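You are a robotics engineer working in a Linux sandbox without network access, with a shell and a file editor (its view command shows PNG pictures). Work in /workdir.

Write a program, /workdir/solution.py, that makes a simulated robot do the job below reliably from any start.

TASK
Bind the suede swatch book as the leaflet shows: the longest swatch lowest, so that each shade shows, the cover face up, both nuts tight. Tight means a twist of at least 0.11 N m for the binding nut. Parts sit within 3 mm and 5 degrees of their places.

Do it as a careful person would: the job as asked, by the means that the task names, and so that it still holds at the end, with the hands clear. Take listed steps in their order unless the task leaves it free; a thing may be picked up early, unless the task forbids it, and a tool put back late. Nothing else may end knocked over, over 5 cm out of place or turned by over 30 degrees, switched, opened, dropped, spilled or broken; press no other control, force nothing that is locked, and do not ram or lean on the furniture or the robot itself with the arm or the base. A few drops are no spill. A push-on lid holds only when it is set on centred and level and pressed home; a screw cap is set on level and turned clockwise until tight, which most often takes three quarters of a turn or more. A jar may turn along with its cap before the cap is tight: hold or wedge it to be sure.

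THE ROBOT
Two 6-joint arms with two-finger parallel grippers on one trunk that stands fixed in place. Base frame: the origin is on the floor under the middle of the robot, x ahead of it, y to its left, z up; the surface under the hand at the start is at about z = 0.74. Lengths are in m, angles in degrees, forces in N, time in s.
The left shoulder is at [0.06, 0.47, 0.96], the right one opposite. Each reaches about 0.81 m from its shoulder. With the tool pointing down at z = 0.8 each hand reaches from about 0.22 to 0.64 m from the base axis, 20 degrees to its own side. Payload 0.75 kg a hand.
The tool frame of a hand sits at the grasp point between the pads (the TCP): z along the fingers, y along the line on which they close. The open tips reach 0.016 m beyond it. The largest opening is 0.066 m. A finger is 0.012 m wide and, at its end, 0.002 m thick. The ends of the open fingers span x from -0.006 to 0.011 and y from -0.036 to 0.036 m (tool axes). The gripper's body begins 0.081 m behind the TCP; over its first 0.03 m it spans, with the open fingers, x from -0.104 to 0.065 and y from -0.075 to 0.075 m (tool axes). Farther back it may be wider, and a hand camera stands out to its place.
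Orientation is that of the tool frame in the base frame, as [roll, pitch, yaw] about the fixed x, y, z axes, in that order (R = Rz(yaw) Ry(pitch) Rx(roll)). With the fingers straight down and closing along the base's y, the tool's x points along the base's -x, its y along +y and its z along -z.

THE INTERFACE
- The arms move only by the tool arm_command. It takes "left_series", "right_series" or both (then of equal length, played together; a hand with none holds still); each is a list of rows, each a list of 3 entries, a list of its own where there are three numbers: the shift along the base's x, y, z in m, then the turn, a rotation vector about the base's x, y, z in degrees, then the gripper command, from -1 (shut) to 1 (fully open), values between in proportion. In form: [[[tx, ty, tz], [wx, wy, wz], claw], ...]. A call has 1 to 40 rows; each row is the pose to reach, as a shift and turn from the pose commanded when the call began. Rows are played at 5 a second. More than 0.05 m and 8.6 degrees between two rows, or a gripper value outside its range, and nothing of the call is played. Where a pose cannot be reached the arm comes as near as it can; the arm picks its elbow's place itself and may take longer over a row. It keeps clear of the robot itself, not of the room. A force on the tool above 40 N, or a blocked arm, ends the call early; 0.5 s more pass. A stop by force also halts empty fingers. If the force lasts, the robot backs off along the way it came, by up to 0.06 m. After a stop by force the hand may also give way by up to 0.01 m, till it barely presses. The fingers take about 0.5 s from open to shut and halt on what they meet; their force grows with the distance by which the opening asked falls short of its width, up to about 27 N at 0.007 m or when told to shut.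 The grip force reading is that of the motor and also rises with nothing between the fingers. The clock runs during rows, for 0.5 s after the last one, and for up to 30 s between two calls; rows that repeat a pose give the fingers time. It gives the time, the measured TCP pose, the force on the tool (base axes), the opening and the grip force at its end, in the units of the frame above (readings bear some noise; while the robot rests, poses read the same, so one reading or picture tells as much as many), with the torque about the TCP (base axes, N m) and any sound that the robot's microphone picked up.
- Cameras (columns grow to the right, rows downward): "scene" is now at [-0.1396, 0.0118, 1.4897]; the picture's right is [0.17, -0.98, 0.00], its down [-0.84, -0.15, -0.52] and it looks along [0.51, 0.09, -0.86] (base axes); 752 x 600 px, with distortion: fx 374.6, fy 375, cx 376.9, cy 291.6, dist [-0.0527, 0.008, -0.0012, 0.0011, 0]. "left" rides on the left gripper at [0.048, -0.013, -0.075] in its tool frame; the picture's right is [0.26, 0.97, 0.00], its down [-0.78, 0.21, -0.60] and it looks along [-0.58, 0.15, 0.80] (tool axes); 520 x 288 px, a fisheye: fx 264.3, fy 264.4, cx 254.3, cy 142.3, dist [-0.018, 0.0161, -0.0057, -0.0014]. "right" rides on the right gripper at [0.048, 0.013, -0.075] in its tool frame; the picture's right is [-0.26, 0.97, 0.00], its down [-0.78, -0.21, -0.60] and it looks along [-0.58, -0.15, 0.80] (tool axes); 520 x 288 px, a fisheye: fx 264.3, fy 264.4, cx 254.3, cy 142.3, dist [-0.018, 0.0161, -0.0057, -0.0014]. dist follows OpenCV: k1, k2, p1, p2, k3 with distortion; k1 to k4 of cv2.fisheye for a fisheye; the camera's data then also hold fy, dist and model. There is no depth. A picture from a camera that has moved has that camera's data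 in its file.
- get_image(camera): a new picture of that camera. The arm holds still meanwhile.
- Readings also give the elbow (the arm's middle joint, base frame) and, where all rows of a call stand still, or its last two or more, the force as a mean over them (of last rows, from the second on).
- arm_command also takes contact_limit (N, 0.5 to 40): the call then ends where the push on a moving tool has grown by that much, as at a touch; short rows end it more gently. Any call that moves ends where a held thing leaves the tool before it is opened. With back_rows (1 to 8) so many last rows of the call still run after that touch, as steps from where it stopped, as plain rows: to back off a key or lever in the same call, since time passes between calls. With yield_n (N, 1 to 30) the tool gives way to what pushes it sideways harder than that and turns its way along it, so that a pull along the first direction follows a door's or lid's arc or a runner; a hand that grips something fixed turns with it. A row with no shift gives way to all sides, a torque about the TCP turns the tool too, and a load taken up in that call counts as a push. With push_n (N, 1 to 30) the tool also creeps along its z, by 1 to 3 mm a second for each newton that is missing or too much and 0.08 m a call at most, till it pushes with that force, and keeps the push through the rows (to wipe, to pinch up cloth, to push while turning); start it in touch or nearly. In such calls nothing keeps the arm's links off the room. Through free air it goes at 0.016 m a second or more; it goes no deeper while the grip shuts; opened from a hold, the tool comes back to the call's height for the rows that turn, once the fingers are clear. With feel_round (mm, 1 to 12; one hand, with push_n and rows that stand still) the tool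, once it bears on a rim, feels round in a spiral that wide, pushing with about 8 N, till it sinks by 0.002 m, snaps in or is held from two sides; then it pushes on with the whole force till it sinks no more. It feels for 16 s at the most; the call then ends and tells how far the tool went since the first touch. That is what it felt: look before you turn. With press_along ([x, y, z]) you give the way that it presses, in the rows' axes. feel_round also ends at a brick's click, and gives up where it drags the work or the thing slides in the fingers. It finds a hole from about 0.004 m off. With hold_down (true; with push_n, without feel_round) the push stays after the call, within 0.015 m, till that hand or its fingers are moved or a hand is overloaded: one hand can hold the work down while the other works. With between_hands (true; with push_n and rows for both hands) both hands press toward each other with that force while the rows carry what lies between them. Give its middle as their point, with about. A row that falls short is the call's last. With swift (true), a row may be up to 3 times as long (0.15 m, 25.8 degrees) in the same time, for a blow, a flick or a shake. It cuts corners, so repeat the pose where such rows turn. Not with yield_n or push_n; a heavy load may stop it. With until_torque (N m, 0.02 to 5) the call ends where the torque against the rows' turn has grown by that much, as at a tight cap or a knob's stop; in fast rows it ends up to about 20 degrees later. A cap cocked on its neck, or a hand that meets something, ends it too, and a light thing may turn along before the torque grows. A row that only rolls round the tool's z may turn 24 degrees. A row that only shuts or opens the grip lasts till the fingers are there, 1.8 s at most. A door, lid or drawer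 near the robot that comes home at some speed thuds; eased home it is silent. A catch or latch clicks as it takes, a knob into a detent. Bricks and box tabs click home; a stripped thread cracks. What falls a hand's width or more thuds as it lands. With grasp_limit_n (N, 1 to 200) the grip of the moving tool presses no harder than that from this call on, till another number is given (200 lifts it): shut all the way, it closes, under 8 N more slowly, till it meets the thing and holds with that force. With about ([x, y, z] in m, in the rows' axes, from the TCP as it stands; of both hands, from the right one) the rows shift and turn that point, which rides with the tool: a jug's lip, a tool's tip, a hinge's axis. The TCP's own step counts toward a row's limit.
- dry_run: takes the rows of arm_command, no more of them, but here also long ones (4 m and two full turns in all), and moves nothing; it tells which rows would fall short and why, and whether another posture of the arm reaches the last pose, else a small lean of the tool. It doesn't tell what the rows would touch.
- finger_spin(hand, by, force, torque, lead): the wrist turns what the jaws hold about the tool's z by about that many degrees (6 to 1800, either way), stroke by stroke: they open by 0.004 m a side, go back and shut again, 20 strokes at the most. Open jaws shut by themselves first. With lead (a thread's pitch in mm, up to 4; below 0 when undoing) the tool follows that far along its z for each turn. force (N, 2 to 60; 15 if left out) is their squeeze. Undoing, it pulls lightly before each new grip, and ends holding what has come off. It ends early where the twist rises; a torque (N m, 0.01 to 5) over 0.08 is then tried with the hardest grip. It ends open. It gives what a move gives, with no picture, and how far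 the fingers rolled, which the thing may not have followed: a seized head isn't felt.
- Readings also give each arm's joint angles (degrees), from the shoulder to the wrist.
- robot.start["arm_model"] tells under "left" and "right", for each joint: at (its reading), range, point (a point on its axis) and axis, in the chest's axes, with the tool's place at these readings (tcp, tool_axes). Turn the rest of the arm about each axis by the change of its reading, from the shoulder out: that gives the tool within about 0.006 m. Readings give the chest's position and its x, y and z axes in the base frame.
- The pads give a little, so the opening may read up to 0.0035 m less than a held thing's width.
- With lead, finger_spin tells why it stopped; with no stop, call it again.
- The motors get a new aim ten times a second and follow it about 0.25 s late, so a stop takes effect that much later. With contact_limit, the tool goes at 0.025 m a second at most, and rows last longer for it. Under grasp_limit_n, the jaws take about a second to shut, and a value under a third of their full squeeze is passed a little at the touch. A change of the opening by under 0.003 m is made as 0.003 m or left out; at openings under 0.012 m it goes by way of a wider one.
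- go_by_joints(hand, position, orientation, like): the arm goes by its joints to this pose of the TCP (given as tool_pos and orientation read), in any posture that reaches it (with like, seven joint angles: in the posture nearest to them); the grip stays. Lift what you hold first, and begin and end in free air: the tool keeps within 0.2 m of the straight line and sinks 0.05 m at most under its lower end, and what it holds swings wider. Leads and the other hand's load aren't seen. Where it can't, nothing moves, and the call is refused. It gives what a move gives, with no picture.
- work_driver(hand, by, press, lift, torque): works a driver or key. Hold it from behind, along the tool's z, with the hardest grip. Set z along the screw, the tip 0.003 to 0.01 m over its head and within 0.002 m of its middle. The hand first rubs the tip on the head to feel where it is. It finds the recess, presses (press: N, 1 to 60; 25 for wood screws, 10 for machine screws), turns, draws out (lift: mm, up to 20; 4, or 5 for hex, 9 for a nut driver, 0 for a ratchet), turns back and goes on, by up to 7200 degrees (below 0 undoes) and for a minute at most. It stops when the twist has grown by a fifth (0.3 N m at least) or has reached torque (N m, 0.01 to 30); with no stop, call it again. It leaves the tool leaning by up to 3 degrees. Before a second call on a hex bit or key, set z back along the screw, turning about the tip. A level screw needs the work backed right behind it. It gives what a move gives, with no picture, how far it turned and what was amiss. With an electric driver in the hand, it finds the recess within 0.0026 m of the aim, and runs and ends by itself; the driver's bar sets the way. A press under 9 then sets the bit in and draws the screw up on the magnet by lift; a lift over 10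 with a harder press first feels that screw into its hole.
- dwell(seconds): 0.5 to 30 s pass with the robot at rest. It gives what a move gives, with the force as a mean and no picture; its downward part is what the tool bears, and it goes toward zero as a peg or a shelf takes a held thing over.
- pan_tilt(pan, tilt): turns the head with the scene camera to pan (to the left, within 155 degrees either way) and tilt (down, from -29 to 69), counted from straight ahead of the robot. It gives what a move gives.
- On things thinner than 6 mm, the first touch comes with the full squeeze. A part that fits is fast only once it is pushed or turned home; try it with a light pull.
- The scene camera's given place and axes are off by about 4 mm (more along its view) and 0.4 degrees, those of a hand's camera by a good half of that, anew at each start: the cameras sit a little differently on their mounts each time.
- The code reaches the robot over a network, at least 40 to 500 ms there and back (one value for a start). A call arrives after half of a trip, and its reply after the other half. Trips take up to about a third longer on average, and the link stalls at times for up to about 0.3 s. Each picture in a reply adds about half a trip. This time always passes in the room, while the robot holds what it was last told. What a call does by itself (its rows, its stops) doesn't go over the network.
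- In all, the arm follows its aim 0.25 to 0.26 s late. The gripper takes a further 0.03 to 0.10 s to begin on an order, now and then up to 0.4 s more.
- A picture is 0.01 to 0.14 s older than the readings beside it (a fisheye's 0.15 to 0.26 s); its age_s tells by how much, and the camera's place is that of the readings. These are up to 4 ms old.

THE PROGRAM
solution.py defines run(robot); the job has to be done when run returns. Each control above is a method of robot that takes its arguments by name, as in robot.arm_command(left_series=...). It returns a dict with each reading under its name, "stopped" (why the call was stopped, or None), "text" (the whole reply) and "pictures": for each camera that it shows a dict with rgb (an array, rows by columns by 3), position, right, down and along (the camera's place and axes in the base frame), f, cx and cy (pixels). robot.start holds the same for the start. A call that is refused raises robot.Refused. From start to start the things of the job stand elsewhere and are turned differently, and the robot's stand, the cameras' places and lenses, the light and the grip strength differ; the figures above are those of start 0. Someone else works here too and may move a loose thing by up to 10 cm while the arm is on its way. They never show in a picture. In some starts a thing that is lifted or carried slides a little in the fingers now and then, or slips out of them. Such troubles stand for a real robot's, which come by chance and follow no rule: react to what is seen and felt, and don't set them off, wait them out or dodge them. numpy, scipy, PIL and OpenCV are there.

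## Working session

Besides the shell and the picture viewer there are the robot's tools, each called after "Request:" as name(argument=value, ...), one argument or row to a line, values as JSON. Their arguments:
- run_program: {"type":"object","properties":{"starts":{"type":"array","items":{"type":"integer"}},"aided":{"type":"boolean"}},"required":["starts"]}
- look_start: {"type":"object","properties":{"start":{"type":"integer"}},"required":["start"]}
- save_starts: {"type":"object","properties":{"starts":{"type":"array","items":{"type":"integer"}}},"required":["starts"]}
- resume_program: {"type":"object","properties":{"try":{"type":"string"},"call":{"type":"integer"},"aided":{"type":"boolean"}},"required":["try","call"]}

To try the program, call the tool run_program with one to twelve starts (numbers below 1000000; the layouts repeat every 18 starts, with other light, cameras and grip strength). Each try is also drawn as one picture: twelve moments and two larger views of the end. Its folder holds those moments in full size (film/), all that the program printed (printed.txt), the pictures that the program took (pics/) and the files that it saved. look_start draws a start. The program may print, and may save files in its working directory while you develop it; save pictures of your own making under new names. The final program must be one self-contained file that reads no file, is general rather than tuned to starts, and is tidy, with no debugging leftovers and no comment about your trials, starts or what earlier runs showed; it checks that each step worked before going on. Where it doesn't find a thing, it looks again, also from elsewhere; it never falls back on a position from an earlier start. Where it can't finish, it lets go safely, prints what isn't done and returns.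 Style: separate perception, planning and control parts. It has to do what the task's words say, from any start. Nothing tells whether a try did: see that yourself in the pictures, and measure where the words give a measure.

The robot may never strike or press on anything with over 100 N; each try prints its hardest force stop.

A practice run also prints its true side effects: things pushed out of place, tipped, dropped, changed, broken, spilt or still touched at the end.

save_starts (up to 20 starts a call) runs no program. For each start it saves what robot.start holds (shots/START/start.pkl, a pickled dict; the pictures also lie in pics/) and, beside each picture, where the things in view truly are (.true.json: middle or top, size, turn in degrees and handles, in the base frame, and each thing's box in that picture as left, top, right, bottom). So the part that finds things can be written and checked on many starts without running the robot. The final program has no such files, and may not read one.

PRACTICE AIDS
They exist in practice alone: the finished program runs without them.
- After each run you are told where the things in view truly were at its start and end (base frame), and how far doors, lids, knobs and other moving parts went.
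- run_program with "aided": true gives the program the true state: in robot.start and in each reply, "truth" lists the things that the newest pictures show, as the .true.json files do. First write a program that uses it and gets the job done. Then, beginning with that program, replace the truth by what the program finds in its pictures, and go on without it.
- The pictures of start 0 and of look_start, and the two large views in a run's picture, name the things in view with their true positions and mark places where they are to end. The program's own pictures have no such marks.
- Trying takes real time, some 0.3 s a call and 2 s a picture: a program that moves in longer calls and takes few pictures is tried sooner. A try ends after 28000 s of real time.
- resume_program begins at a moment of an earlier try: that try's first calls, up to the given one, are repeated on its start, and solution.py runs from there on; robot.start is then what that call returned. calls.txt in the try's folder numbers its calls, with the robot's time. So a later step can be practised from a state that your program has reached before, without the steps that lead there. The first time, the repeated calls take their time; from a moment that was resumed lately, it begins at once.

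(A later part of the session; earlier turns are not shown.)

View /tmp/a.png

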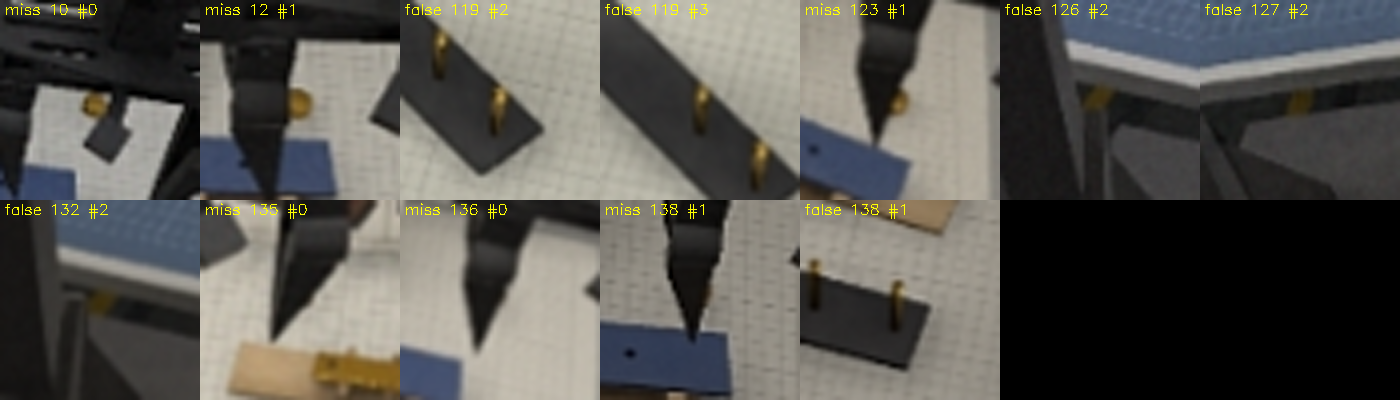

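```bash
cd /workdir && wc -l src/*.py && cat src/e_survey.py
```

```text
   171 src/a_geometry.py
   262 src/b_camera.py
   121 src/c_fit.py
   160 src/d_shapes.py
   191 src/e_survey.py
   103 src/f_locate.py
   368 src/h_plan.py
   174 src/i_plan_nuts.py
   228 src/k_arm.py
   171 src/m_hands.py
    87 src/n_flats.py
   147 src/o_nuts.py
   205 src/p_job.py
  2388 total


# ======================================================================================
# Perception: finding things by their colours in a wide picture
# ======================================================================================

def shade_of(colours):
    """Lightness, redness and blueness."""
    log = np.log(np.asarray(colours, np.float32) + 0.02)
    return np.stack([log.mean(-1), log[..., 0] - log[..., 1], log[..., 2] - log[..., 1]], -1)


def likeness(shades, colour, leeway=1.0):
    """How well shades agree with a colour, from 0 to 1. Brass gleams, so only its hue counts."""
    if np.array_equal(colour, BRASS):
        red, yellow = shades[..., 1], -shades[..., 2]
        return np.clip((yellow - 0.25) / 0.3, 0, 1) * np.exp(-((red - 0.26 * yellow) / 0.13) ** 2)
    return np.exp(-(((shades - shade_of(colour)) / [0.24, 0.11, 0.11] / leeway) ** 2).sum(-1))


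def sameness(shades, other):
    """How well shades agree with another one of the same picture, from 0 to 1. Dark ones are the noisier."""
    noise = np.array([0.07, 0.04, 0.04]) * (1 - 2 * np.minimum(other[..., :1], 0))
    return np.exp(-(((shades - other) / noise) ** 2).sum(-1))


def face_pattern(part, height=0.0, off=0.006):
    """Points on the plain portion of a part's face, and points just off each of its sides."""
    inset = min(off, 0.005)
    xs = np.linspace(part.head + inset, (TITLE_X - 0.005 if part is COVER else part.tail) - inset, 8)
    ys = np.linspace(-1, 1, 3) * (part.width / 2 - inset)
    beside = [lattice_of(xs, [side * (part.width / 2 + off)], [height]) for side in (-1, 1)]
    beyond = [lattice_of([x], ys, [height]) for x in (part.head - off, part.tail + off)]
    return lattice_of(xs, ys, [height]), beside + beyond


class Survey:
    """What one picture shows of the bench, to within a centimetre or so."""

    BENCH = lattice_of(np.arange(0.2, 0.8, 0.006), np.arange(-0.45, 0.7, 0.006), [MAT_Z])

    def __init__(self, view, leaflet=None):
        self.view = view
        pixels = view.pixels(self.BENCH)
        colours = view.sample(pixels[view.shows(pixels)])
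        pale = colours[np.ptp(colours, axis=1) < 0.25 * colours.max(1)]
        level = np.percentile(pale.mean(1), 80) if len(pale) else 200
        white = pale[np.abs(pale.mean(1) / level - 1) < 0.1]
        self.shades = shade_of(view.smooth / (np.median(white, 0) if len(white) else level))
        self.leaflet = self._leaflet() if leaflet is None else leaflet

    def _shades(self, points):
        return self.view.sample(self.view.pixels(points), self.shades)

    def _like(self, points, colour):
        pixels = self.view.pixels(points)
        return likeness(self.view.sample(pixels, self.shades), colour) * self.view.shows(pixels)

    def _leaflet(self):
        """The leaflet is a pale rectangle before a darker wall, with dark drawings along its foot."""
        rim = leaflet_outline(None)[::2]
        sides = [rim[:, :3] + off * rim[:, 6:9] for off in (-0.008, 0.008)]
        paper = cv2.morphologyEx(self.shades[..., 0], cv2.MORPH_CLOSE, np.ones((9, 9), np.uint8))
        drawing = lattice_of([0], np.linspace(-0.18, -0.06, 5), [0.04, 0.055])
        drawing[:, 0] = LEAFLET_LEAN * drawing[:, 2]
        best = np.array([0.63, 0.12, 0.0])
        for ticks, pitch in (((17, 34, 4), (0.008, 0.008, 0.04)), ((3, 3, 3), (0.003, 0.003, 0.012))):
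            poses = best + lattice_of(*(np.arange(-n, n + 1) for n in ticks)) * pitch
            frames = flat_pose(poses[:, 0], poses[:, 1], MAT_Z, poses[:, 2])
            inner, outer = (self.view.sample(self.view.pixels(apply(frames, side)), paper) for side in sides)
            dark = -self._shades(apply(frames, drawing))[..., 0]
            best = poses[np.argmax(np.tanh((inner - outer) / 0.15).mean(1) + 0.3 * np.clip(dark / 0.7, 0, 1).mean(1))]
        guess = flat_pose(best[0], best[1], MAT_Z, best[2])
        return Fit([self.view], leaflet_outline, guess, (0.02, 0.02, 1e-4, 1e-4, 1e-4, 0.1), (5, 4, 3, 2)).frame

    def _hidden_by_leaflet(self, points):
        eye, local = apply(inverse(self.leaflet), self.view.pose[:3, 3]), apply(inverse(self.leaflet), points)
        depth, eye_depth = (p[..., 0] - LEAFLET_LEAN * p[..., 2] + 0.008 for p in (local, eye))
        crossing = eye + (local - eye) * (eye_depth / (eye_depth - depth))[..., None]
        return (depth > 0) & (np.abs(crossing[..., 1]) < LEAFLET_SIZE[0] / 2 + 0.01)

    def _seeds(self, z, colour):
        points = self.BENCH + [0, 0, z - MAT_Z]
        like = self._like(points, colour) * ~self._hidden_by_leaflet(points)
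        best = np.argsort(-like)[:2500]
        return points[best[like[best] > (0.4 if colour is BRASS else 0.15)]]

    def _search(self, seeds, middle, merit):
        """The frame of the best merit, of those whose point middle lies near a seed, and that merit."""
        def frames_of(poses):
            return flat_pose(poses[..., 0], poses[..., 1], 0, poses[..., 2]) @ shift(-middle)
        if len(seeds) == 0:
            return None, 0.0
        poses = np.unique(np.round(seeds * [1, 1, 0] / 0.012), axis=0) * 0.012
        turns, near = lattice_of([0], [0], np.arange(36) * np.pi / 18), lattice_of(*[np.arange(-2, 3)] * 3)
        for steps, keep in ((turns, 40), (near * [0.003, 0.003, 0.04], 4), (near * [0.001, 0.001, 0.015], 1)):
            poses = poses[:, None] + steps
            merits = merit(frames_of(poses.reshape(-1, 3))).reshape(poses.shape[:2])
            best = np.argsort(-merits.max(1))[:keep]
            poses = poses[best, merits[best].argmax(1)]
        return frames_of(poses[0]), merits.max()

    def _brass(self, frames, points):
        """How much yellower than a neutral ground the picture is about the given points, from 0 to 1."""
        near = lattice_of([-0.003, 0, 0.003], [-0.003, 0, 0.003], [0])
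        return np.clip(-self._shades(apply(frames, points)[..., None, :] + near)[..., 2].min(-1) / 0.5, 0, 1).mean(-1)

    def _title(self, frames):
        """How much the cover's gilt title shows, from 0 to 1."""
        shades = self._shades(apply(frames, lattice_of([TITLE_X], np.linspace(-0.014, 0.014, 5), [0])))
        return np.clip(-shades[..., 2] / 0.25, 0, 1).mean(-1)

    def marks(self, part, frames):
        """The evidence that the part's head end is where the frames have it, from 0 to 1."""
        if part is BOARD:
            return self._brass(frames, lattice_of(HOLE_X, [0], [0.01, 0.02, 0.03]))
        if part is COVER:
            return self._title(frames)
        if part is PLATE:        # its ends are alike: the left one counts as its head
            return 0.5 - 0.1 * frames[..., 1, 0]
        between = self._shades(apply(frames, [[0, 0, 0]]))
        holes = [self._shades(apply(frames, lattice_of([x - 0.002, x, x + 0.002], [-0.002, 0, 0.002], [0]))) for x in HOLE_X]
        return 1 - np.mean([sameness(hole, between).min(-1) for hole in holes], 0)

    def merit(self, part, frames, off=0.006):
        """How well one colour, the part's, fills its outline in each of the frames, and no more than that."""
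        face, around = face_pattern(part, 0, off)
        if part is PLATE:
            inside, *outside = (self._like(apply(frames, points), BRASS).mean(1) for points in [face] + around)
            return inside - 0.4 * np.max(outside, 0) - 0.6 * np.mean(outside, 0)
        pixels = self.view.pixels(apply(frames, face))
        shades = self.view.sample(pixels, self.shades)
        own = np.median(shades, 1, keepdims=True)
        inside = (sameness(shades, own) * self.view.shows(pixels)).mean(1)
        outside = [sameness(self._shades(apply(frames, side)), own).mean(1) for side in around]
        marked = np.maximum(self.marks(part, frames), self.marks(part, part.reversed(frames)))
        return (likeness(own[:, 0], part.colour, 1.8) * (0.6 + 0.4 * marked)
                * (inside - 0.4 * np.max(outside, 0) - 0.6 * np.mean(outside, 0)))

    def flat(self, part, z):
        """The likeliest frame of a loose part whose top face is at about the height z, and its merit."""
        level = shift(z=z)
        frame, best = self._search(self._seeds(z, part.colour), part.middle, lambda frames: self.merit(part, frames @ level))
        if frame is None:
            return None, 0.0
        near = frame @ level @ steps_within(0.012, 0.006, pitch=0.0015)
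        frame = np.average(near, 0, np.exp(self.merit(part, near) / 0.07))
        frame = Fit([self.view], part.sides, frame, (0.002, 0.002, 1e-4, 1e-4, 1e-4, 0.04), (2, 2)).frame
        return max(frame, part.reversed(frame), key=lambda end: self.marks(part, end)), best

    def book(self, top):
        """The book's frame when the given part lies uppermost, or None."""
        if top is BOARD:
            frame = self.flat(BOARD, MAT_Z + BOARD.thick)
            return None if frame is None else frame @ shift(z=-BOARD.thick)
        pile = PILE[1:PILE.index(top) + 1]
        faces = [lattice_of([part.tail - 0.004], [-0.015, 0, 0.015], [MAT_Z + top_of(part)]) for part in pile[:-1]]
        faces.append(face_pattern(top, MAT_Z + top_of(top))[0])
        around = face_pattern(top, MAT_Z + top_of(top))[1]

        def merit(frames):
            like = [self._like(apply(frames, face), part.colour).mean(1) for part, face in zip(pile, faces)]
            outside = np.mean([self._like(apply(frames, side), top.colour).mean(1) for side in around], 0)
            return 0.5 * like[-1] + 0.5 * np.mean(like[:-1] or like, 0) - outside
        frame, best = self._search(self._seeds(MAT_Z + top_of(top), top.colour), top.middle, merit)
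        if best < 0.35:
            return None
        frame = frame @ shift(z=MAT_Z)
        ends = [frame, top.reversed(frame)] if len(pile) == 1 else [frame]
        return max(ends, key=lambda end: self._brass(end, lattice_of(HOLE_X, [0], [0.02, 0.03])))

    def bare(self, points):
        """How much the mat looks bare at the given points, from 0 to 1."""
        pixels = self.view.pixels(points)
        shades = self.view.sample(pixels, self.shades)
        shades[..., 0] = np.minimum(shades[..., 0] + 0.35, 0)
        return likeness(shades, (0.98, 0.98, 0.98)) * self.view.shows(pixels) * ~self._hidden_by_leaflet(points)

    def nuts(self):
        """The frames of the brass nuts that stand on the mat, the clearest first."""
        seeds = self._seeds(MAT_Z + 0.008, BRASS)
        spots = (seeds[:, None] + lattice_of([-0.002, 0, 0.002], [-0.002, 0, 0.002], [0])).reshape(-1, 3)
        circle = arc((0, 0, 0), 1, np.arange(12) * np.pi / 6, 0)[:, :3]
        inner = self._like(spots[:, None] + 0.005 * circle, BRASS).mean(1)
        rim = self._like(spots[:, None] + 0.018 * circle, BRASS).max(1)
        ground = np.sort(self.bare(spots[:, None] + 0.022 * circle), 1)[:, -6:].mean(1)
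        merits, found = (inner - 0.7 * rim) * ground, []
        for index in np.argsort(-merits):
            if merits[index] > 0.3 and all(np.linalg.norm(spots[index, :2] - nut[:2, 3]) > 0.017 for nut in found):
                found.append(shift(*spots[index, :2], MAT_Z))
        return found
```

```bash
cd /workdir && cat src/p_job.py
```

```text
# ======================================================================================
# The job
# ======================================================================================

ROUGHLY = 0.016              # how far off a wide picture may place a thing


class Job:
    SETBACKS_A_STEP = 6

    def __init__(self, robot):
        self.hands = Hands(robot)
        self.bench, self.arms = self.hands.bench, self.hands.arms
        self.flats, self.nuts = FlatWork(self.hands), NutWork(self.hands)
        self.ready = False
        self.tight = set()

    # ---- knowing where things are

    def _find_flat(self, survey, part):
        """A loose part in a wide picture. One that has left its place lies on the mat, unless it's over a stand."""
        known = self.bench.loose.get(part)
        frame = survey.flat(part, part.rest + part.thick if known is None else known[2, 3])
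        if frame is None or part not in self.bench.stands:
            return frame
        if known is not None and part.apart(frame, known) < ROUGHLY:
            return known
        return survey.flat(part, self.bench.floor_under(part, frame) + part.thick)

    def _take_stock(self):
        """Finds everything that is still to go into the book; gives the book's frame too, if it's seen."""
        bench, book, loose, nuts = self.bench, None, {}, []
        for survey in self.hands.surveys():
            bench.leaflet = survey.leaflet
            book = survey.book(bench.top) if book is None else book
            nuts = max(nuts, survey.nuts(), key=len)
            found = {part: self._find_flat(survey, part) for part in bench.unbound if part not in loose}
            loose.update({part: frame for part, frame in found.items() if frame is not None})
            bench.loose.update(loose)
            bench.nuts = nuts
            if book is not None and len(loose) == len(bench.unbound) and len(nuts) >= len(bench.bare_posts):
                break
        for part, frame in loose.items():
            bench.stands.setdefault(part, stand_under(part, frame))
        return book

    def _examine(self, part):
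        """Takes a close look at a loose part, which may lie aslant, or be in the book after all."""
        bench = self.bench
        views = self.hands.close_views(apply(bench.loose[part], [part.middle, 0, 0]))
        frame = find_astray([Survey(view, bench.leaflet) for view in views], part, bench.loose[part])
        if frame is not None:
            bench.loose[part] = frame
            near = part.apart(frame, bench.book @ shift(z=top_of(part))) < ROUGHLY
            book = find_book(views, part, bench.book, 0.012) if near else None
            if book is not None and part.apart(frame, book @ shift(z=top_of(part))) < 0.003:
                bench.add_to_book(part, book)

    def _look_at_book(self, guess):
        """Sees just where the book is, and which of its posts have nuts on; says whether it was found."""
        bench, closed = self.bench, self.bench.top is PLATE
        views = self.hands.close_views(apply(guess, [0.02, 0, 0]))
        book = find_book(views, bench.top, guess, 0.03, () if closed else (0, 1))
        if book is not None:
            bench.book = book
        if book is not None and closed:
            nuts = {post: find_nut_on_post(views, bench.post_tip(post)) for post in (0, 1) if post not in self.tight}
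            bench.capped = {post: NUT_SEAT for post in self.tight}
            bench.capped.update({post: nut[2, 3] - MAT_Z for post, nut in nuts.items() if nut is not None})
        return book is not None

    def _get_ready(self):
        """Finds everything, and learns the errors of the arms and of the head."""
        bench, hands = self.bench, self.hands
        bench.book = from_head = needed(self._take_stock(), 'the back board is not to be seen')
        for arm in self.arms[::-1]:
            hands.calibrate(arm)
        if not self._look_at_book(from_head):
            raise Setback('the back board is not where it seemed to be')
        error = (bench.book - from_head) @ [BOARD.middle, 0, 0, 1]
        hands.head_error = shift(*error[:2])
        bench.shift_all_but_book(hands.head_error)
        self.ready = True

    def _start_afresh(self):
        """After a setback: frees the hands and finds out how things stand now."""
        bench = self.bench
        self._empty_hands()
        seen = self._take_stock()
        if bench.unbound and bench.unbound[0] in bench.loose:
            self._examine(bench.unbound[0])
        if seen is None or BOARD.apart(seen, bench.book) < ROUGHLY or not self._look_at_book(seen):
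            self._look_at_book(bench.book)

    def _empty_hands(self):
        self.hands.loosen()
        for arm in self.arms:
            if arm.held:
                self.hands.lay_down(arm, needed(best_set_down(self.bench, self.arms, arm), 'there is no free place'))

    # ---- the steps

    def _place_board(self):
        move = better_place_for_board(self.bench, self.arms)
        if move:
            arm, grasp, goal = move
            self.flats.take(arm, BOARD, self.bench.book @ shift(z=BOARD.thick), grasp)
            self.hands.lay_down(arm, goal)

    def _bind(self, part):
        bench = self.bench
        if bench.top is part:
            return
        if bench.top is BOARD:
            self._place_board()
        frame = needed(bench.loose.get(part), 'the %s is not to be seen' % part.name)
        cost, arm, grasp, frame = best_binding(bench, self.arms, part, frame)
        move = best_staging(bench, self.arms, part, frame) if cost > 15 else None
        if move:
            self.flats.take(move[0], part, frame, move[1])
            self.hands.lay_down(move[0], move[2])
            cost, arm, grasp, frame = best_binding(bench, self.arms, part, move[2])
        if cost > HOPELESS:
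            raise Setback('the %s is out of reach' % part.name)
        self.flats.take(arm, part, frame, grasp)
        self.flats.put_on_posts(arm)

    def _nut_for(self, hold):
        """A nut that the turning arm can take while the book is held; one that is out of its reach is fetched."""
        bench = self.bench
        if not bench.nuts:
            raise Setback('there is no nut to be seen')
        costs = [best_nut_grasp(bench.with_holder(hold.blocks), hold.turner, nut)[0] for nut in bench.nuts]
        if min(costs) > 6:
            moves = [(*best_nut_staging(bench, self.arms, hold, nut), nut) for nut in bench.nuts]
            cost, arm, grasp, goal, nut = min(moves, key=lambda move: move[0])
            if cost < min(min(costs), HOPELESS):
                self.nuts.take(arm, nut, grasp)
                self.hands.lay_down(arm, goal)
                return bench.nuts[-1]
        if min(costs) > HOPELESS:
            raise Setback('the nuts are out of reach')
        return bench.nuts[np.argmin(costs)]

    def _fasten(self, post):
        bench = self.bench
        if post in self.tight:
            return
        hold = best_hold(bench, self.arms, post)
        if hold.cost == np.inf:
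            raise Setback('the book is out of reach')
        if post in bench.capped:
            self.nuts.hold_book(hold)
            self.nuts.return_to_post(hold, post)
        else:
            nut = self._nut_for(hold)
            self.nuts.hold_book(hold)
            self.nuts.take(hold.turner, nut, best_nut_grasp(bench, hold.turner, nut)[1])
            self.nuts.start_on_post(hold, post)
        self.nuts.tighten(hold, post)
        self.tight.add(post)
        self.hands.park()

    # ---- seeing it through

    def _persist(self, step, *arguments):
        """Tries a step until it works, shunning the postures in which it went wrong; says whether it did."""
        for arm in self.arms:
            arm.shunned = []
        for attempt in range(self.SETBACKS_A_STEP):
            try:
                if attempt and self.ready:
                    self._start_afresh()
                step(*arguments)
                return True
            except Setback as setback:
                print('Setback: %s.' % setback)
                if self.hands.working:
                    self.hands.working.shunned.append(self.hands.working.joints)
        return False

    def _stand_down(self):
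        self._empty_hands()
        self.hands.park()

    def left_undone(self):
        return (['the %s is not in the book' % part.name for part in self.bench.unbound]
                + ['the nut on post %d is not tight' % (post + 1) for post in (0, 1) if post not in self.tight])

    def do(self):
        steps = [(self._get_ready,)] + [(self._bind, part) for part in PILE[1:]] + [(self._fasten, post) for post in (0, 1)]
        for step in steps:
            if not self._persist(*step):
                break
        self.ready = False
        self._persist(self._stand_down)


def run(robot):
    job = Job(robot)
    job.do()
    undone = job.left_undone()
    print('Not done: %s.' % '; '.join(undone) if undone else 'The book is bound and both nuts are tight.')
```

```bash
cd /workdir && cat src/a_geometry.py src/b_camera.py src/c_fit.py
```

```text
import copy
from types import SimpleNamespace

import cv2
import numpy as np
from scipy.spatial.transform import Rotation

MAT_Z = 0.74                 # the mat's top in the world frame, which is tied to the mat's grid
GRID = 0.01                  # pitch of that grid; every fifth line is bold


# ======================================================================================
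# Geometry
# ======================================================================================

def turn(vector):
    return cv2.Rodrigues(np.asarray(vector, float))[0]


def turn_of(matrix):
    return Rotation.from_matrix(matrix).as_rotvec()


def about(axis, angle):
    """Rotation matrices about x, y or z (axis 0, 1 or 2), for one angle or an array of them."""
    angle = np.asarray(angle, float)
    i, j = (axis + 1) % 3, (axis + 2) % 3
    out = np.zeros(angle.shape + (3, 3))
    out[..., axis, axis] = 1
    out[..., i, i] = out[..., j, j] = np.cos(angle)
    out[..., j, i] = np.sin(angle)
    out[..., i, j] = -np.sin(angle)
    return out


def pose(rotation=np.eye(3), position=(0, 0, 0)):
    rotation, position = np.asarray(rotation, float), np.asarray(position, float)
    out = np.zeros(np.broadcast_shapes(rotation.shape[:-2], position.shape[:-1]) + (4, 4))
    out[..., :3, :3], out[..., :3, 3], out[..., 3, 3] = rotation, position, 1
    return out


def flat_pose(x, y, z, yaw):
    x, y, z, yaw = np.broadcast_arrays(x, y, z, yaw)
    return pose(about(2, yaw), np.stack([x, y, z], -1))


def shift(x=0.0, y=0.0, z=0.0):
    return pose(position=(x, y, z))


def inverse(frame):
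    return np.linalg.inv(frame)


def apply(frame, points):
    return np.asarray(points, float) @ np.swapaxes(frame[..., :3, :3], -1, -2) + (
        frame[:3, 3] if frame.ndim == 2 else frame[..., None, :3, 3])


def nudged(frame, step):
    """The frame shifted by step[:3] and turned about its origin by step[3:], in the outer axes."""
    return pose(turn(step[3:]) @ frame[:3, :3], frame[:3, 3] + step[:3])


def gap(target, frame):
    """The step that takes frame to target."""
    return np.concatenate([target[:3, 3] - frame[:3, 3], turn_of(target[:3, :3] @ frame[:3, :3].T)])


def yaw_of(frame):
    return np.arctan2(frame[..., 1, 0], frame[..., 0, 0])


def tilt_of(frame):
    return np.arccos(np.clip(abs(frame[2, 2]), 0, 1))


def levelled(frame, z):
    return flat_pose(frame[0, 3], frame[1, 3], z, yaw_of(frame))


def wrap(angle):
    return (angle + np.pi) % (2 * np.pi) - np.pi


def lattice_of(*ticks):
    return np.stack(np.meshgrid(*ticks, indexing='ij'), -1).reshape(-1, len(ticks))


def orthonormal(matrix):
    u, _, vt = np.linalg.svd(np.asarray(matrix, float))
    return u @ vt


class Kinematics:
    """One arm: waist, shoulder, elbow and a ball wrist.

    Joint angles are in radians. On either arm, the last one falls as a hand that points down turns clockwise.
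    """

    JOINTS = [0, 1, 3, 4, 5, 6]

    def __init__(self, model, chest):
        points = np.array(model['point'])[self.JOINTS] + chest
        axes = np.array(model['axis'])[self.JOINTS]
        tool = orthonormal(np.array(model['tool_axes']).T)
        self.mirror = np.array([1, 1, 1, 1, 1, -np.sign(axes[5] @ tool[:, 2])])
        at = self.from_readings(model['at'])
        self.range = np.radians(model['range'])[self.JOINTS]
        self.shoulder = points[1]
        upper, fore = points[2] - points[1], points[4] - points[2]
        self.upper, self.fore = np.linalg.norm(upper), np.linalg.norm(fore)
        self.hand = np.linalg.norm(np.array(model['tcp']) + chest - points[4])
        self.sign = np.array([np.sign(axes[0, 2]), 1, 1, np.sign(axes[3] @ fore), 1, -1])
        ahead = np.cross(axes[1], [0, 0, 1])
        self.crook = np.arctan2(upper @ ahead, upper[2]) - at[1]
        self.flange = np.eye(3)
        self.flange = self.chain(at)[0][:3, :3].T @ tool

    def from_readings(self, readings):
        return np.radians(readings)[self.JOINTS] * self.mirror

    def to_readings(self, joints):
        return np.insert(np.degrees(joints * self.mirror), 2, 0).tolist()

    def chain(self, joints):
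        """The tool's pose, and each joint's axis and a point on it."""
        q = joints * self.sign
        waist = about(2, q[0])
        elbow = self.shoulder + waist @ about(1, q[1] + self.crook)[:, 2] * self.upper
        fore = waist @ about(1, q[1] + q[2])
        wrist = elbow + fore[:, 2] * self.fore
        rolled = fore @ about(2, q[3])
        hand = rolled @ about(1, q[4]) @ about(2, q[5])
        axes = np.array([waist[:, 2], waist[:, 1], waist[:, 1], fore[:, 2], rolled[:, 1], hand[:, 2]])
        points = np.array([self.shoulder, self.shoulder, elbow, wrist, wrist, wrist])
        return pose(hand @ self.flange, wrist + hand[:, 2] * self.hand), axes * self.sign[:, None], points

    def forward(self, joints):
        return self.chain(joints)[0]

    def jacobian(self, joints, point):
        _, axes, points = self.chain(joints)
        return np.vstack([np.cross(axes, point - points).T, axes.T])

    def solve(self, tool):
        """Joint angles for tool poses, elbow up; out of reach, the arm comes out straight."""
        hand = tool[..., :3, :3] @ self.flange.T
        arm = tool[..., :3, 3] - hand[..., :, 2] * self.hand - self.shoulder
        waist = np.arctan2(arm[..., 1], arm[..., 0])
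        radius = np.hypot(arm[..., 0], arm[..., 1])
        bend = np.arccos(np.clip((radius ** 2 + arm[..., 2] ** 2 - self.upper ** 2 - self.fore ** 2)
                                 / (2 * self.upper * self.fore), -1, 1))
        upper = np.arctan2(radius, arm[..., 2]) - np.arctan2(self.fore * np.sin(bend),
                                                             self.upper + self.fore * np.cos(bend))
        rest = np.swapaxes(about(2, waist) @ about(1, upper + bend), -1, -2) @ hand
        return self.sign * np.stack([waist, upper - self.crook, bend + self.crook,
                                     np.arctan2(rest[..., 1, 2], rest[..., 0, 2]),
                                     np.arccos(np.clip(rest[..., 2, 2], -1, 1)),
                                     np.arctan2(rest[..., 2, 1], -rest[..., 2, 0])], -1)

    def stretch(self, joints):
        """The wrist's distance from the shoulder."""
        return np.sqrt(self.upper ** 2 + self.fore ** 2 + 2 * self.upper * self.fore * np.cos(joints[..., 2] - self.crook))

    def margin(self, joints):
        """How far postures are from the joints' limits, a straight elbow and a straight wrist."""
        low = self.range[:, 0].copy()
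        low[2], low[4] = self.crook + np.radians(6), np.radians(12)
        return np.minimum(joints - low, self.range[:, 1] - joints).min(-1)


# ======================================================================================
# Perception: cameras, the mat's grid, and where the hands truly are
# ======================================================================================

class View:
    """A picture with its lens and its camera's pose (x right, y down, z along the view)."""

    def __init__(self, picture):
        self.rgb = picture['rgb']
        self.focal = np.array([picture['f'], picture.get('fy', picture['f'])])
        self.centre = np.array([picture['cx'], picture['cy']])
        self.dist = np.asarray(picture['dist'], float)
        self.fisheye = picture['model'] == 'fisheye'
        axes = orthonormal(np.stack([picture['right'], picture['down'], picture['along']], 1))
        self.pose = pose(axes, picture['position'])
        self.smooth = cv2.GaussianBlur(self.rgb.astype(np.float32), (0, 0), 0.6)
        self.hidden = np.zeros(self.rgb.shape[:2], np.uint8)     # by the fingers or by what they hold
        self.fingers = self.hidden.copy()                        # by the fingers alone
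        self.fixed = False

    def _bend(self, angle):
        k, s = self.dist, angle * angle
        return angle * (1 + s * (k[0] + s * (k[1] + s * (k[2] + s * k[3]))))

    def _distort(self, flat):
        k, x, y = self.dist, flat[..., 0], flat[..., 1]
        s = np.minimum(x * x + y * y, 3.0)
        g = 1 + s * (k[0] + s * (k[1] + s * k[4]))
        return np.stack([x * g + 2 * k[2] * x * y + k[3] * (s + 2 * x * x),
                         y * g + k[2] * (s + 2 * y * y) + 2 * k[3] * x * y], -1)

    def image_of(self, local):
        """Pixels of points that are given in the camera's frame."""
        if self.fisheye:
            radius = np.hypot(local[..., 0], local[..., 1]) + 1e-12
            angle = np.minimum(np.arctan2(radius, local[..., 2]), 1.45)
            flat = local[..., :2] * (self._bend(angle) / radius)[..., None]
        else:
            flat = self._distort(local[..., :2] / np.maximum(local[..., 2:], 1e-3))
        return flat * self.focal + self.centre

    def pixels(self, points):
        return self.image_of((np.asarray(points, float) - self.pose[:3, 3]) @ self.pose[:3, :3])

    def rays(self, pixels):
        """Unit directions of pixels in the camera's frame."""
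        seen = (np.asarray(pixels, float) - self.centre) / self.focal
        if self.fisheye:
            bent = np.hypot(seen[..., 0], seen[..., 1]) + 1e-12
            angle = bent.copy()
            for _ in range(6):
                angle += bent - self._bend(angle)
            return np.concatenate([seen * (np.sin(angle) / bent)[..., None], np.cos(angle)[..., None]], -1)
        flat = seen.copy()
        for _ in range(10):
            flat += seen - self._distort(flat)
        rays = np.concatenate([flat, np.ones(flat.shape[:-1] + (1,))], -1)
        return rays / np.linalg.norm(rays, axis=-1, keepdims=True)

    def on_level(self, pixels, z):
        rays = self.rays(pixels) @ self.pose[:3, :3].T
        return self.pose[:3, 3] + rays * ((z - self.pose[2, 3]) / np.minimum(rays[..., 2:], -1e-3))

    def sample(self, pixels, image=None):
        image = self.smooth if image is None else image
        where = np.asarray(pixels, np.float32).reshape(-1, 2)
        count = len(where)
        where = np.concatenate([where, np.zeros((-count % 256 + 256, 2), np.float32)]).reshape(-1, 256, 2)
        values = cv2.remap(image, where, None, cv2.INTER_LINEAR, borderMode=cv2.BORDER_REPLICATE)
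        return values.reshape((-1,) + image.shape[2:])[:count].reshape(np.shape(pixels)[:-1] + image.shape[2:])

    def shows(self, pixels, border=2):
        """Which pixels lie in the picture and clear of what is known to be in the way."""
        height, width = self.hidden.shape
        u, v = pixels[..., 0], pixels[..., 1]
        inside = (u > border) & (u < width - 1 - border) & (v > border) & (v < height - 1 - border)
        return inside & (self.sample(pixels, self.hidden) == 0)


def grid_lines(rgb):
    """Points on thin dark lines over a pale ground: their pixels, directions and strengths."""
    level = np.log(cv2.GaussianBlur(rgb.astype(np.float32).mean(2), (0, 0), 0.9) + 4)
    gx, gy = (cv2.Sobel(level, cv2.CV_32F, a, 1 - a, ksize=1) / 2 for a in (1, 0))
    xx, yy = (cv2.Sobel(level, cv2.CV_32F, a, 2 - a, ksize=1) for a in (2, 0))
    xy = cv2.Sobel(level, cv2.CV_32F, 1, 1, ksize=3) / 4
    root = np.hypot((xx - yy) / 2, xy)
    across, along = (xx + yy) / 2 + root, (xx + yy) / 2 - root
    angle = 0.5 * np.arctan2(2 * xy, xx - yy)
    nx, ny = np.cos(angle), np.sin(angle)
    offset = -(gx * nx + gy * ny) / np.maximum(across, 1e-6)
    soft = cv2.GaussianBlur(rgb, (0, 0), 1.2).astype(np.float32)
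    box = np.ones((7, 7), np.uint8)
    darkest, palest = cv2.erode(level, box), cv2.dilate(level, box)
    colour = cv2.dilate((soft.max(2) - soft.min(2)) / (soft.max(2) + 1), box)
    line = ((across > 0.006) & (np.abs(along) < 0.4 * across) & (np.abs(offset * nx) < 0.55)
            & (np.abs(offset * ny) < 0.55) & (palest - darkest < 0.42) & (darkest > np.log(52)) & (colour < 0.3))
    line[:3] = line[-3:] = line[:, :3] = line[:, -3:] = False
    v, u = np.nonzero(line)
    cos2, sin2 = (cv2.GaussianBlur((np.maximum(across, 0) * f(2 * angle)).astype(np.float32), (0, 0), 1.0)[v, u]
                  for f in (np.cos, np.sin))
    normal = 0.5 * np.arctan2(sin2, cos2)
    return (np.stack([u + (offset * nx)[v, u], v + (offset * ny)[v, u]], 1),
            np.stack([np.sin(normal), -np.cos(normal)], 1), across[v, u])


def grid_fix(view, loose):
    """The camera's pose from the mat's grid, up to whole squares, starting from view.pose.

    The fit begins on a few squares and spreads as far as its own certainty allows. It returns
    the pose, its covariance and, per axis, the strength of each of five neighbouring lines.
    """
    start = view.pose
    pixels, heading, strength = grid_lines(view.rgb)
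    rays = view.rays(pixels)
    steep = -(rays @ start[:3, :3].T)[:, 2]
    keep = (steep > 0.4) & (steep ** 2 * view.focal[0] * GRID / (start[2, 3] - MAT_Z) > 5.5) & view.shows(pixels)
    pixels, heading, strength, rays = pixels[keep], heading[keep], strength[keep], rays[keep]
    if len(pixels) < 200:
        return None
    every = np.arange(len(pixels))
    flat = view.on_level(pixels, MAT_Z)[:, :2]
    run = np.abs(view.on_level(pixels + 0.5 * heading, MAT_Z)[:, :2] - flat)
    axis = np.argmin(run, 1)
    trust = (run.min(1) < 0.5 * run.max(1)) * np.minimum(strength / 0.025, 1)
    wave = trust * np.exp(2j * np.pi * flat[every, axis] / GRID)
    seeds = flat[::max(1, len(flat) // 150)]
    near = np.linalg.norm(seeds[:, None] - flat[None], axis=2) < 1.5 * GRID
    phases = np.stack([near @ (wave * (axis == a)) for a in (0, 1)], 1)
    merit = np.abs(phases).min(1)
    prior = np.diag(1 / np.array([0.05, 0.05] + ([0.008] + [0.06] * 3 if loose else [0.002] + [0.012] * 3)) ** 2)
    best, best_share = None, 0.35
    for _ in range(4):
        seed = np.argmax(merit)
        if merit[seed] < 8 or best_share > 0.7:
            break
        merit[np.linalg.norm(seeds - seeds[seed], axis=1) < 2.5 * GRID] = 0
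        camera = shift(*(-np.angle(phases[seed]) / (2 * np.pi) * GRID)) @ start
        used, spread = near[seed], np.full(len(pixels), GRID / 7)
        for step in range(14):
            way = rays @ camera[:3, :3].T
            down, height = np.maximum(-way[:, 2:], 0.1), camera[2, 3] - MAT_Z
            slope = way[every, axis] / down[:, 0]
            place = camera[axis, 3] + height * slope
            miss = place - np.round(place / GRID) * GRID
            lever = np.eye(3)[axis] + np.eye(3)[2] * slope[:, None]
            scale = view.focal[0] / np.linalg.norm(height * lever / down, axis=1)
            jacobian = np.concatenate([lever, np.cross(way, height * lever / down)], 1)
            if step >= 2:
                spread = 3 * np.sqrt(((jacobian @ cover) * jacobian).sum(1))
                used = used | (spread < GRID / 7)
            weight = used * trust / (1 + (miss * scale / (0.5 + spread * scale)) ** 2) ** 2
            weighted = jacobian * (weight * (scale / 0.4) ** 2)[:, None]
            cover = np.linalg.inv(weighted.T @ jacobian + prior)
            camera = nudged(camera, -cover @ (weighted.T @ miss + prior @ gap(camera, start)))
        agree = (weight > 0) & (np.abs(miss * scale) < 0.6)
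        share = agree.sum() / max(1, (trust > 0).sum())
        if share > best_share and min((agree & (axis == a)).sum() for a in (0, 1)) > 80:
            number = np.round(place / GRID).astype(int) % 5
            groups = [[strength[agree & (axis == a) & (number == n)] for n in range(5)] for a in (0, 1)]
            bold = np.array([[np.median(g) if len(g) > 8 else 0 for g in row] for row in groups])
            best, best_share = (camera, cover, bold), share
    return best


class Lattice:
    """Settles the whole squares that a grid fix leaves open, for both arms alike."""

    def __init__(self):
        self.bold = None

    def place(self, camera, cover, bold, expected, calibration):
        """The camera's pose in the world frame, or None if the fix can't be trusted."""
        back = inverse(calibration.mount)
        miss = (camera @ back - expected @ back)[:2, 3]
        squares = np.round(miss / GRID)
        ranked = np.sort(bold, 1)
        clear = bool((ranked[:, 0] > 0).all() and (ranked[:, -1] > 1.2 * ranked[:, -2]).all())
        if self.bold is None and clear:
            self.bold = bold.argmax(1) - squares
        if clear:
            phase = bold.argmax(1) - self.bold
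            squares = phase + 5 * np.round((miss / GRID - phase) / 5)
        camera = shift(*(-squares * GRID)) @ camera
        off = gap(camera @ back, expected @ back)
        if len(calibration.fixes) < 3:
            return camera if clear else None
        near = np.abs(off[:3]).max() < (0.008 if clear else 0.004) and np.linalg.norm(off[3:]) < 0.035
        return camera if near else None


class Calibration:
    """What lies between one arm's readings and the truth, learnt from fixes on the grid.

    Its values: six joint offsets, the camera's shift and turn on its mount, and the shift
    and yaw of the robot in the world frame.
    """

    SPREAD = np.array([0.02, 0.02, 0.03, 0.06, 0.06, 0.1] + [0.0025] * 3 + [0.006] * 3 + [0.02] * 3 + [0.03])
    NOISE = np.array([0.0006] * 3 + [0.002] * 3)

    def __init__(self, kinematics, mount):
        self.kinematics, self.read_mount = kinematics, mount
        self.mean, self.spread = np.zeros(16), self.SPREAD.copy()
        self.values = np.zeros(16)
        self.fixes = []
        self.local = np.eye(4)

    @property
    def mount(self):
        return nudged(self.read_mount, self.values[6:12])

    @property
    def stand(self):
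        return flat_pose(*self.values[12:])

    def _camera(self, joints):
        return self.stand @ self.kinematics.forward(joints + self.values[:6]) @ self.mount

    def tool(self, joints):
        return self.local @ self.stand @ self.kinematics.forward(joints + self.values[:6])

    def camera(self, joints):
        return self.local @ self._camera(joints)

    def jacobian(self, joints, point):
        """How a frame that rides on the tool moves in the world frame with each joint."""
        true = joints + self.values[:6]
        slopes = self.kinematics.jacobian(true, (self.kinematics.forward(true) @ point)[:3, 3])
        return np.kron(np.eye(2), (self.local @ self.stand)[:3, :3]) @ slopes

    def joints(self, tool):
        """The readings at which the tool truly has the given poses."""
        joints = self.kinematics.solve(inverse(self.local @ self.stand) @ tool) - self.values[:6]
        return wrap(joints)

    def add(self, joints, camera, cover):
        information = np.linalg.inv(cover + np.diag(self.NOISE ** 2))
        self.fixes = [fix for fix in self.fixes if np.abs(fix[0] - joints).max() > 0.06][-40:]
        self.fixes.append((joints, camera, information))
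        for _ in range(3 if len(self.fixes) < 6 else 1):
            normal = np.diag(1 / self.spread ** 2)
            pull = (self.mean - self.values) / self.spread ** 2
            stand, mount = self.stand, self.mount
            for at, seen, weight in self.fixes:
                tool = self.kinematics.forward(at + self.values[:6])
                model = stand @ tool @ mount
                jacobian = np.zeros((6, 16))
                jacobian[:, :6] = np.kron(np.eye(2), stand[:3, :3]) @ self.kinematics.jacobian(
                    at + self.values[:6], (tool @ mount)[:3, 3])
                jacobian[:, 6:12] = np.kron(np.eye(2), (stand @ tool)[:3, :3])
                jacobian[:3, 12:15] = np.eye(3)
                jacobian[:, 15] = *np.cross([0, 0, 1], model[:3, 3] - stand[:3, 3]), 0, 0, 1
                miss = gap(seen, model)
                weight = weight / (1 + miss @ weight @ miss / 100)
                normal += jacobian.T @ weight @ jacobian
                pull += jacobian.T @ weight @ miss
            self.values = self.values + np.linalg.solve(normal, pull)
        model = self._camera(joints)
        noise = np.diag(self.NOISE ** 2)
        self.local = nudged(model, noise @ information @ gap(camera, model)) @ inverse(model)


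# ======================================================================================
# Perception: fitting the outlines of known shapes to pictures
# ======================================================================================

def stroke(start, end, outward, group, weight=1.0, spacing=0.002):
    """Points along a straight edge. A row holds place, direction, outward side, weight and group."""
    start, end = np.asarray(start, float), np.asarray(end, float)
    length = np.linalg.norm(end - start)
    count = max(3, int(length / spacing))
    places = start + (end - start) * ((np.arange(count) + 0.5) / count)[:, None]
    return np.hstack([places, np.tile([*(end - start) / length, *outward, weight, group], (count, 1))])


def arc(centre, radius, angles, group, weight=1.0, hole=False):
    """Points along a level circle, in the form that stroke gives."""
    out = np.stack([np.cos(angles), np.sin(angles), 0 * angles], 1)
    return np.hstack([np.asarray(centre) + radius * out, np.cross([0, 0, 1], out), -out if hole else out,
                      np.tile([weight, group], (len(angles), 1))])


def cylinder(eye, centre, radius, top, foot, group):
    """The outline of an upright cylinder as it is seen from eye."""
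    toward = np.arctan2(eye[1] - centre[1], eye[0] - centre[0])
    half = np.arccos(min(1.0, radius / np.hypot(eye[0] - centre[0], eye[1] - centre[1])))
    count = int(10 + 1400 * radius)
    rows = [arc((*centre, top), radius, toward + np.linspace(half, 2 * np.pi - half, count), group)]
    if half > 0.6:
        for angle in (toward - half, toward + half):
            out = np.array([np.cos(angle), np.sin(angle), 0])
            rows.append(stroke((*centre, foot) + radius * out, (*centre, top) + radius * out, out, group))
    return np.vstack(rows)


def nearest_edges(view, pixels, normals, span):
    """How far along its normal each pixel's likeliest edge lies, and how clear that edge is (0 to 1)."""
    offsets = np.arange(-span - 1, span + 1.01, 0.5)
    line = pixels[:, None] + normals[:, None] * offsets[:, None]
    side = normals[:, None, ::-1] * [0.8, -0.8]
    profile = (view.sample(line - side) + view.sample(line) + view.sample(line + side)) / 3
    slope = np.linalg.norm(profile[:, 2:] - profile[:, :-2], axis=2)
    before, here, after = slope[:, :-2], slope[:, 1:-1], slope[:, 2:]
    contrast = here / (profile[:, 2:-2].mean(2) + 40)
    clear = contrast ** 2 / (contrast ** 2 + 0.06 ** 2) * ((here >= before) & (here > after))
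    offsets = offsets[2:-2]
    best = np.arange(len(pixels)), np.argmax(clear * contrast ** 0.35 * np.exp(-(offsets / span) ** 2), 1)
    fine = 0.25 * (after - before)[best] / np.maximum((2 * here - before - after)[best], 1e-6)
    return offsets[best[1]] + np.clip(fine, -0.25, 0.25), clear[best]


class Fit:
    """The pose at which a shape's outline agrees best with some views.

    outline(eye) gives the rows of the outline seen from eye, in the shape's frame; spread
    is how far the pose may be off along and about the axes of that frame.
    """

    def __init__(self, views, outline, guess, spread, spans=(6, 4, 3, 2, 2)):
        self.frame = guess
        prior = np.diag(1 / np.asarray(spread, float) ** 2)
        for span in spans:
            found = [self._matches(view, outline, span) for view in views]
            slopes, misses, clear, weights, groups, self.pixels = (np.concatenate(part) for part in zip(*found))
            off, step = gap(inverse(guess) @ self.frame, np.eye(4)), np.zeros(6)
            for scale in (span, span / 2, span / 4, span / 4):
                trust = weights * clear / (1 + ((misses - slopes @ step) / scale) ** 2) ** 2 / 0.5 ** 2
                self.cover = np.linalg.inv((slopes.T * trust) @ slopes + prior)
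                step = self.cover @ ((slopes.T * trust) @ misses - prior @ off)
            self.frame = self.frame @ nudged(np.eye(4), step)
        self.groups = groups.astype(int)
        self.agree = clear * np.exp(-((misses - slopes @ step) / 0.9) ** 2)

    def _matches(self, view, outline, span):
        rows = outline(apply(inverse(self.frame), view.pose[:3, 3]))
        rows = rows[view.shows(view.pixels(apply(self.frame, rows[:, :3])), span + 1)]
        places, tiny = rows[:, :3], 1e-5
        pixels = view.pixels(apply(self.frame, places))
        moved = np.stack([view.pixels(apply(self.frame, places + tiny * axis)) - pixels for axis in np.eye(3)], 2) / tiny
        normals = np.einsum('nij,nj->ni', moved, rows[:, 3:6])[:, ::-1] * [1, -1]
        normals /= np.linalg.norm(normals, axis=1, keepdims=True) + 1e-9
        slope = np.einsum('ni,nij->nj', normals, moved)
        outward = np.where((slope * rows[:, 6:9]).sum(1, keepdims=True) < 0, -1, 1)
        misses, clear = nearest_edges(view, pixels, normals * outward, span)
        return np.hstack([slope, np.cross(places, slope)]) * outward, misses, clear, rows[:, 9], rows[:, 10], pixels

    def support(self, *groups):
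        """The share of the visible points of these groups that lie on a clear edge; NaN if too few show."""
        chosen = np.isin(self.groups, groups) if groups else np.ones(len(self.groups), bool)
        return float(self.agree[chosen].mean()) if chosen.sum() >= 4 else np.nan

    @property
    def doubt(self):
        return np.sqrt(np.diag(self.cover))


def contrast_along(view, outline, guess, steps, reach):
    """For each step away from guess, how unlike the colours are that the outline parts there."""
    rows = outline(apply(inverse(guess), view.pose[:3, 3]))
    rows = rows[np.argsort(rows[:, 10], kind='stable')][::1 + len(rows) // 160]
    centre = view.pixels(apply(guess, rows[:, :3]))
    normals = (view.pixels(apply(guess, rows[:, :3] + 1e-5 * rows[:, 3:6])) - centre)[:, ::-1] * [1, -1]
    normals *= reach / (np.linalg.norm(normals, axis=1, keepdims=True) + 1e-12)
    pixels = view.pixels(apply(guess @ steps, rows[:, :3]))
    first, second = view.sample(pixels + normals), view.sample(pixels - normals)
    contrast = np.linalg.norm(first - second, axis=2) / ((first + second).mean(2) / 2 + 40)
    seen = view.shows(pixels) * rows[:, 9]
    return (seen * contrast / (contrast + 0.2)).sum(1) / (seen.sum(1) + 0.1 * rows[:, 9].sum())


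def likeliest(views, outline, guess, steps, reach=2.5):
    """The frame, of those that lie the given steps from guess, at which the outline stands out the most."""
    return guess @ steps[np.argmax(sum(contrast_along(view, outline, guess, steps, reach) for view in views))]


def steps_within(x=0.0, y=0.0, z=0.0, yaw=0.0, nod=0.0, pitch=0.001, lever=0.06):
    """A lattice of frames: shifts, turns about z and nods about y."""
    def ticks(most, tick):
        return np.arange(-np.floor(most / tick + 1e-6), most / tick + 1e-6) * tick
    steps = lattice_of(*(ticks(most, pitch) for most in (x, y, z)), ticks(yaw, pitch / lever), ticks(nod, 2 * pitch / lever))
    return pose(about(2, steps[:, 3]) @ about(1, steps[:, 4]), steps[:, :3])
```

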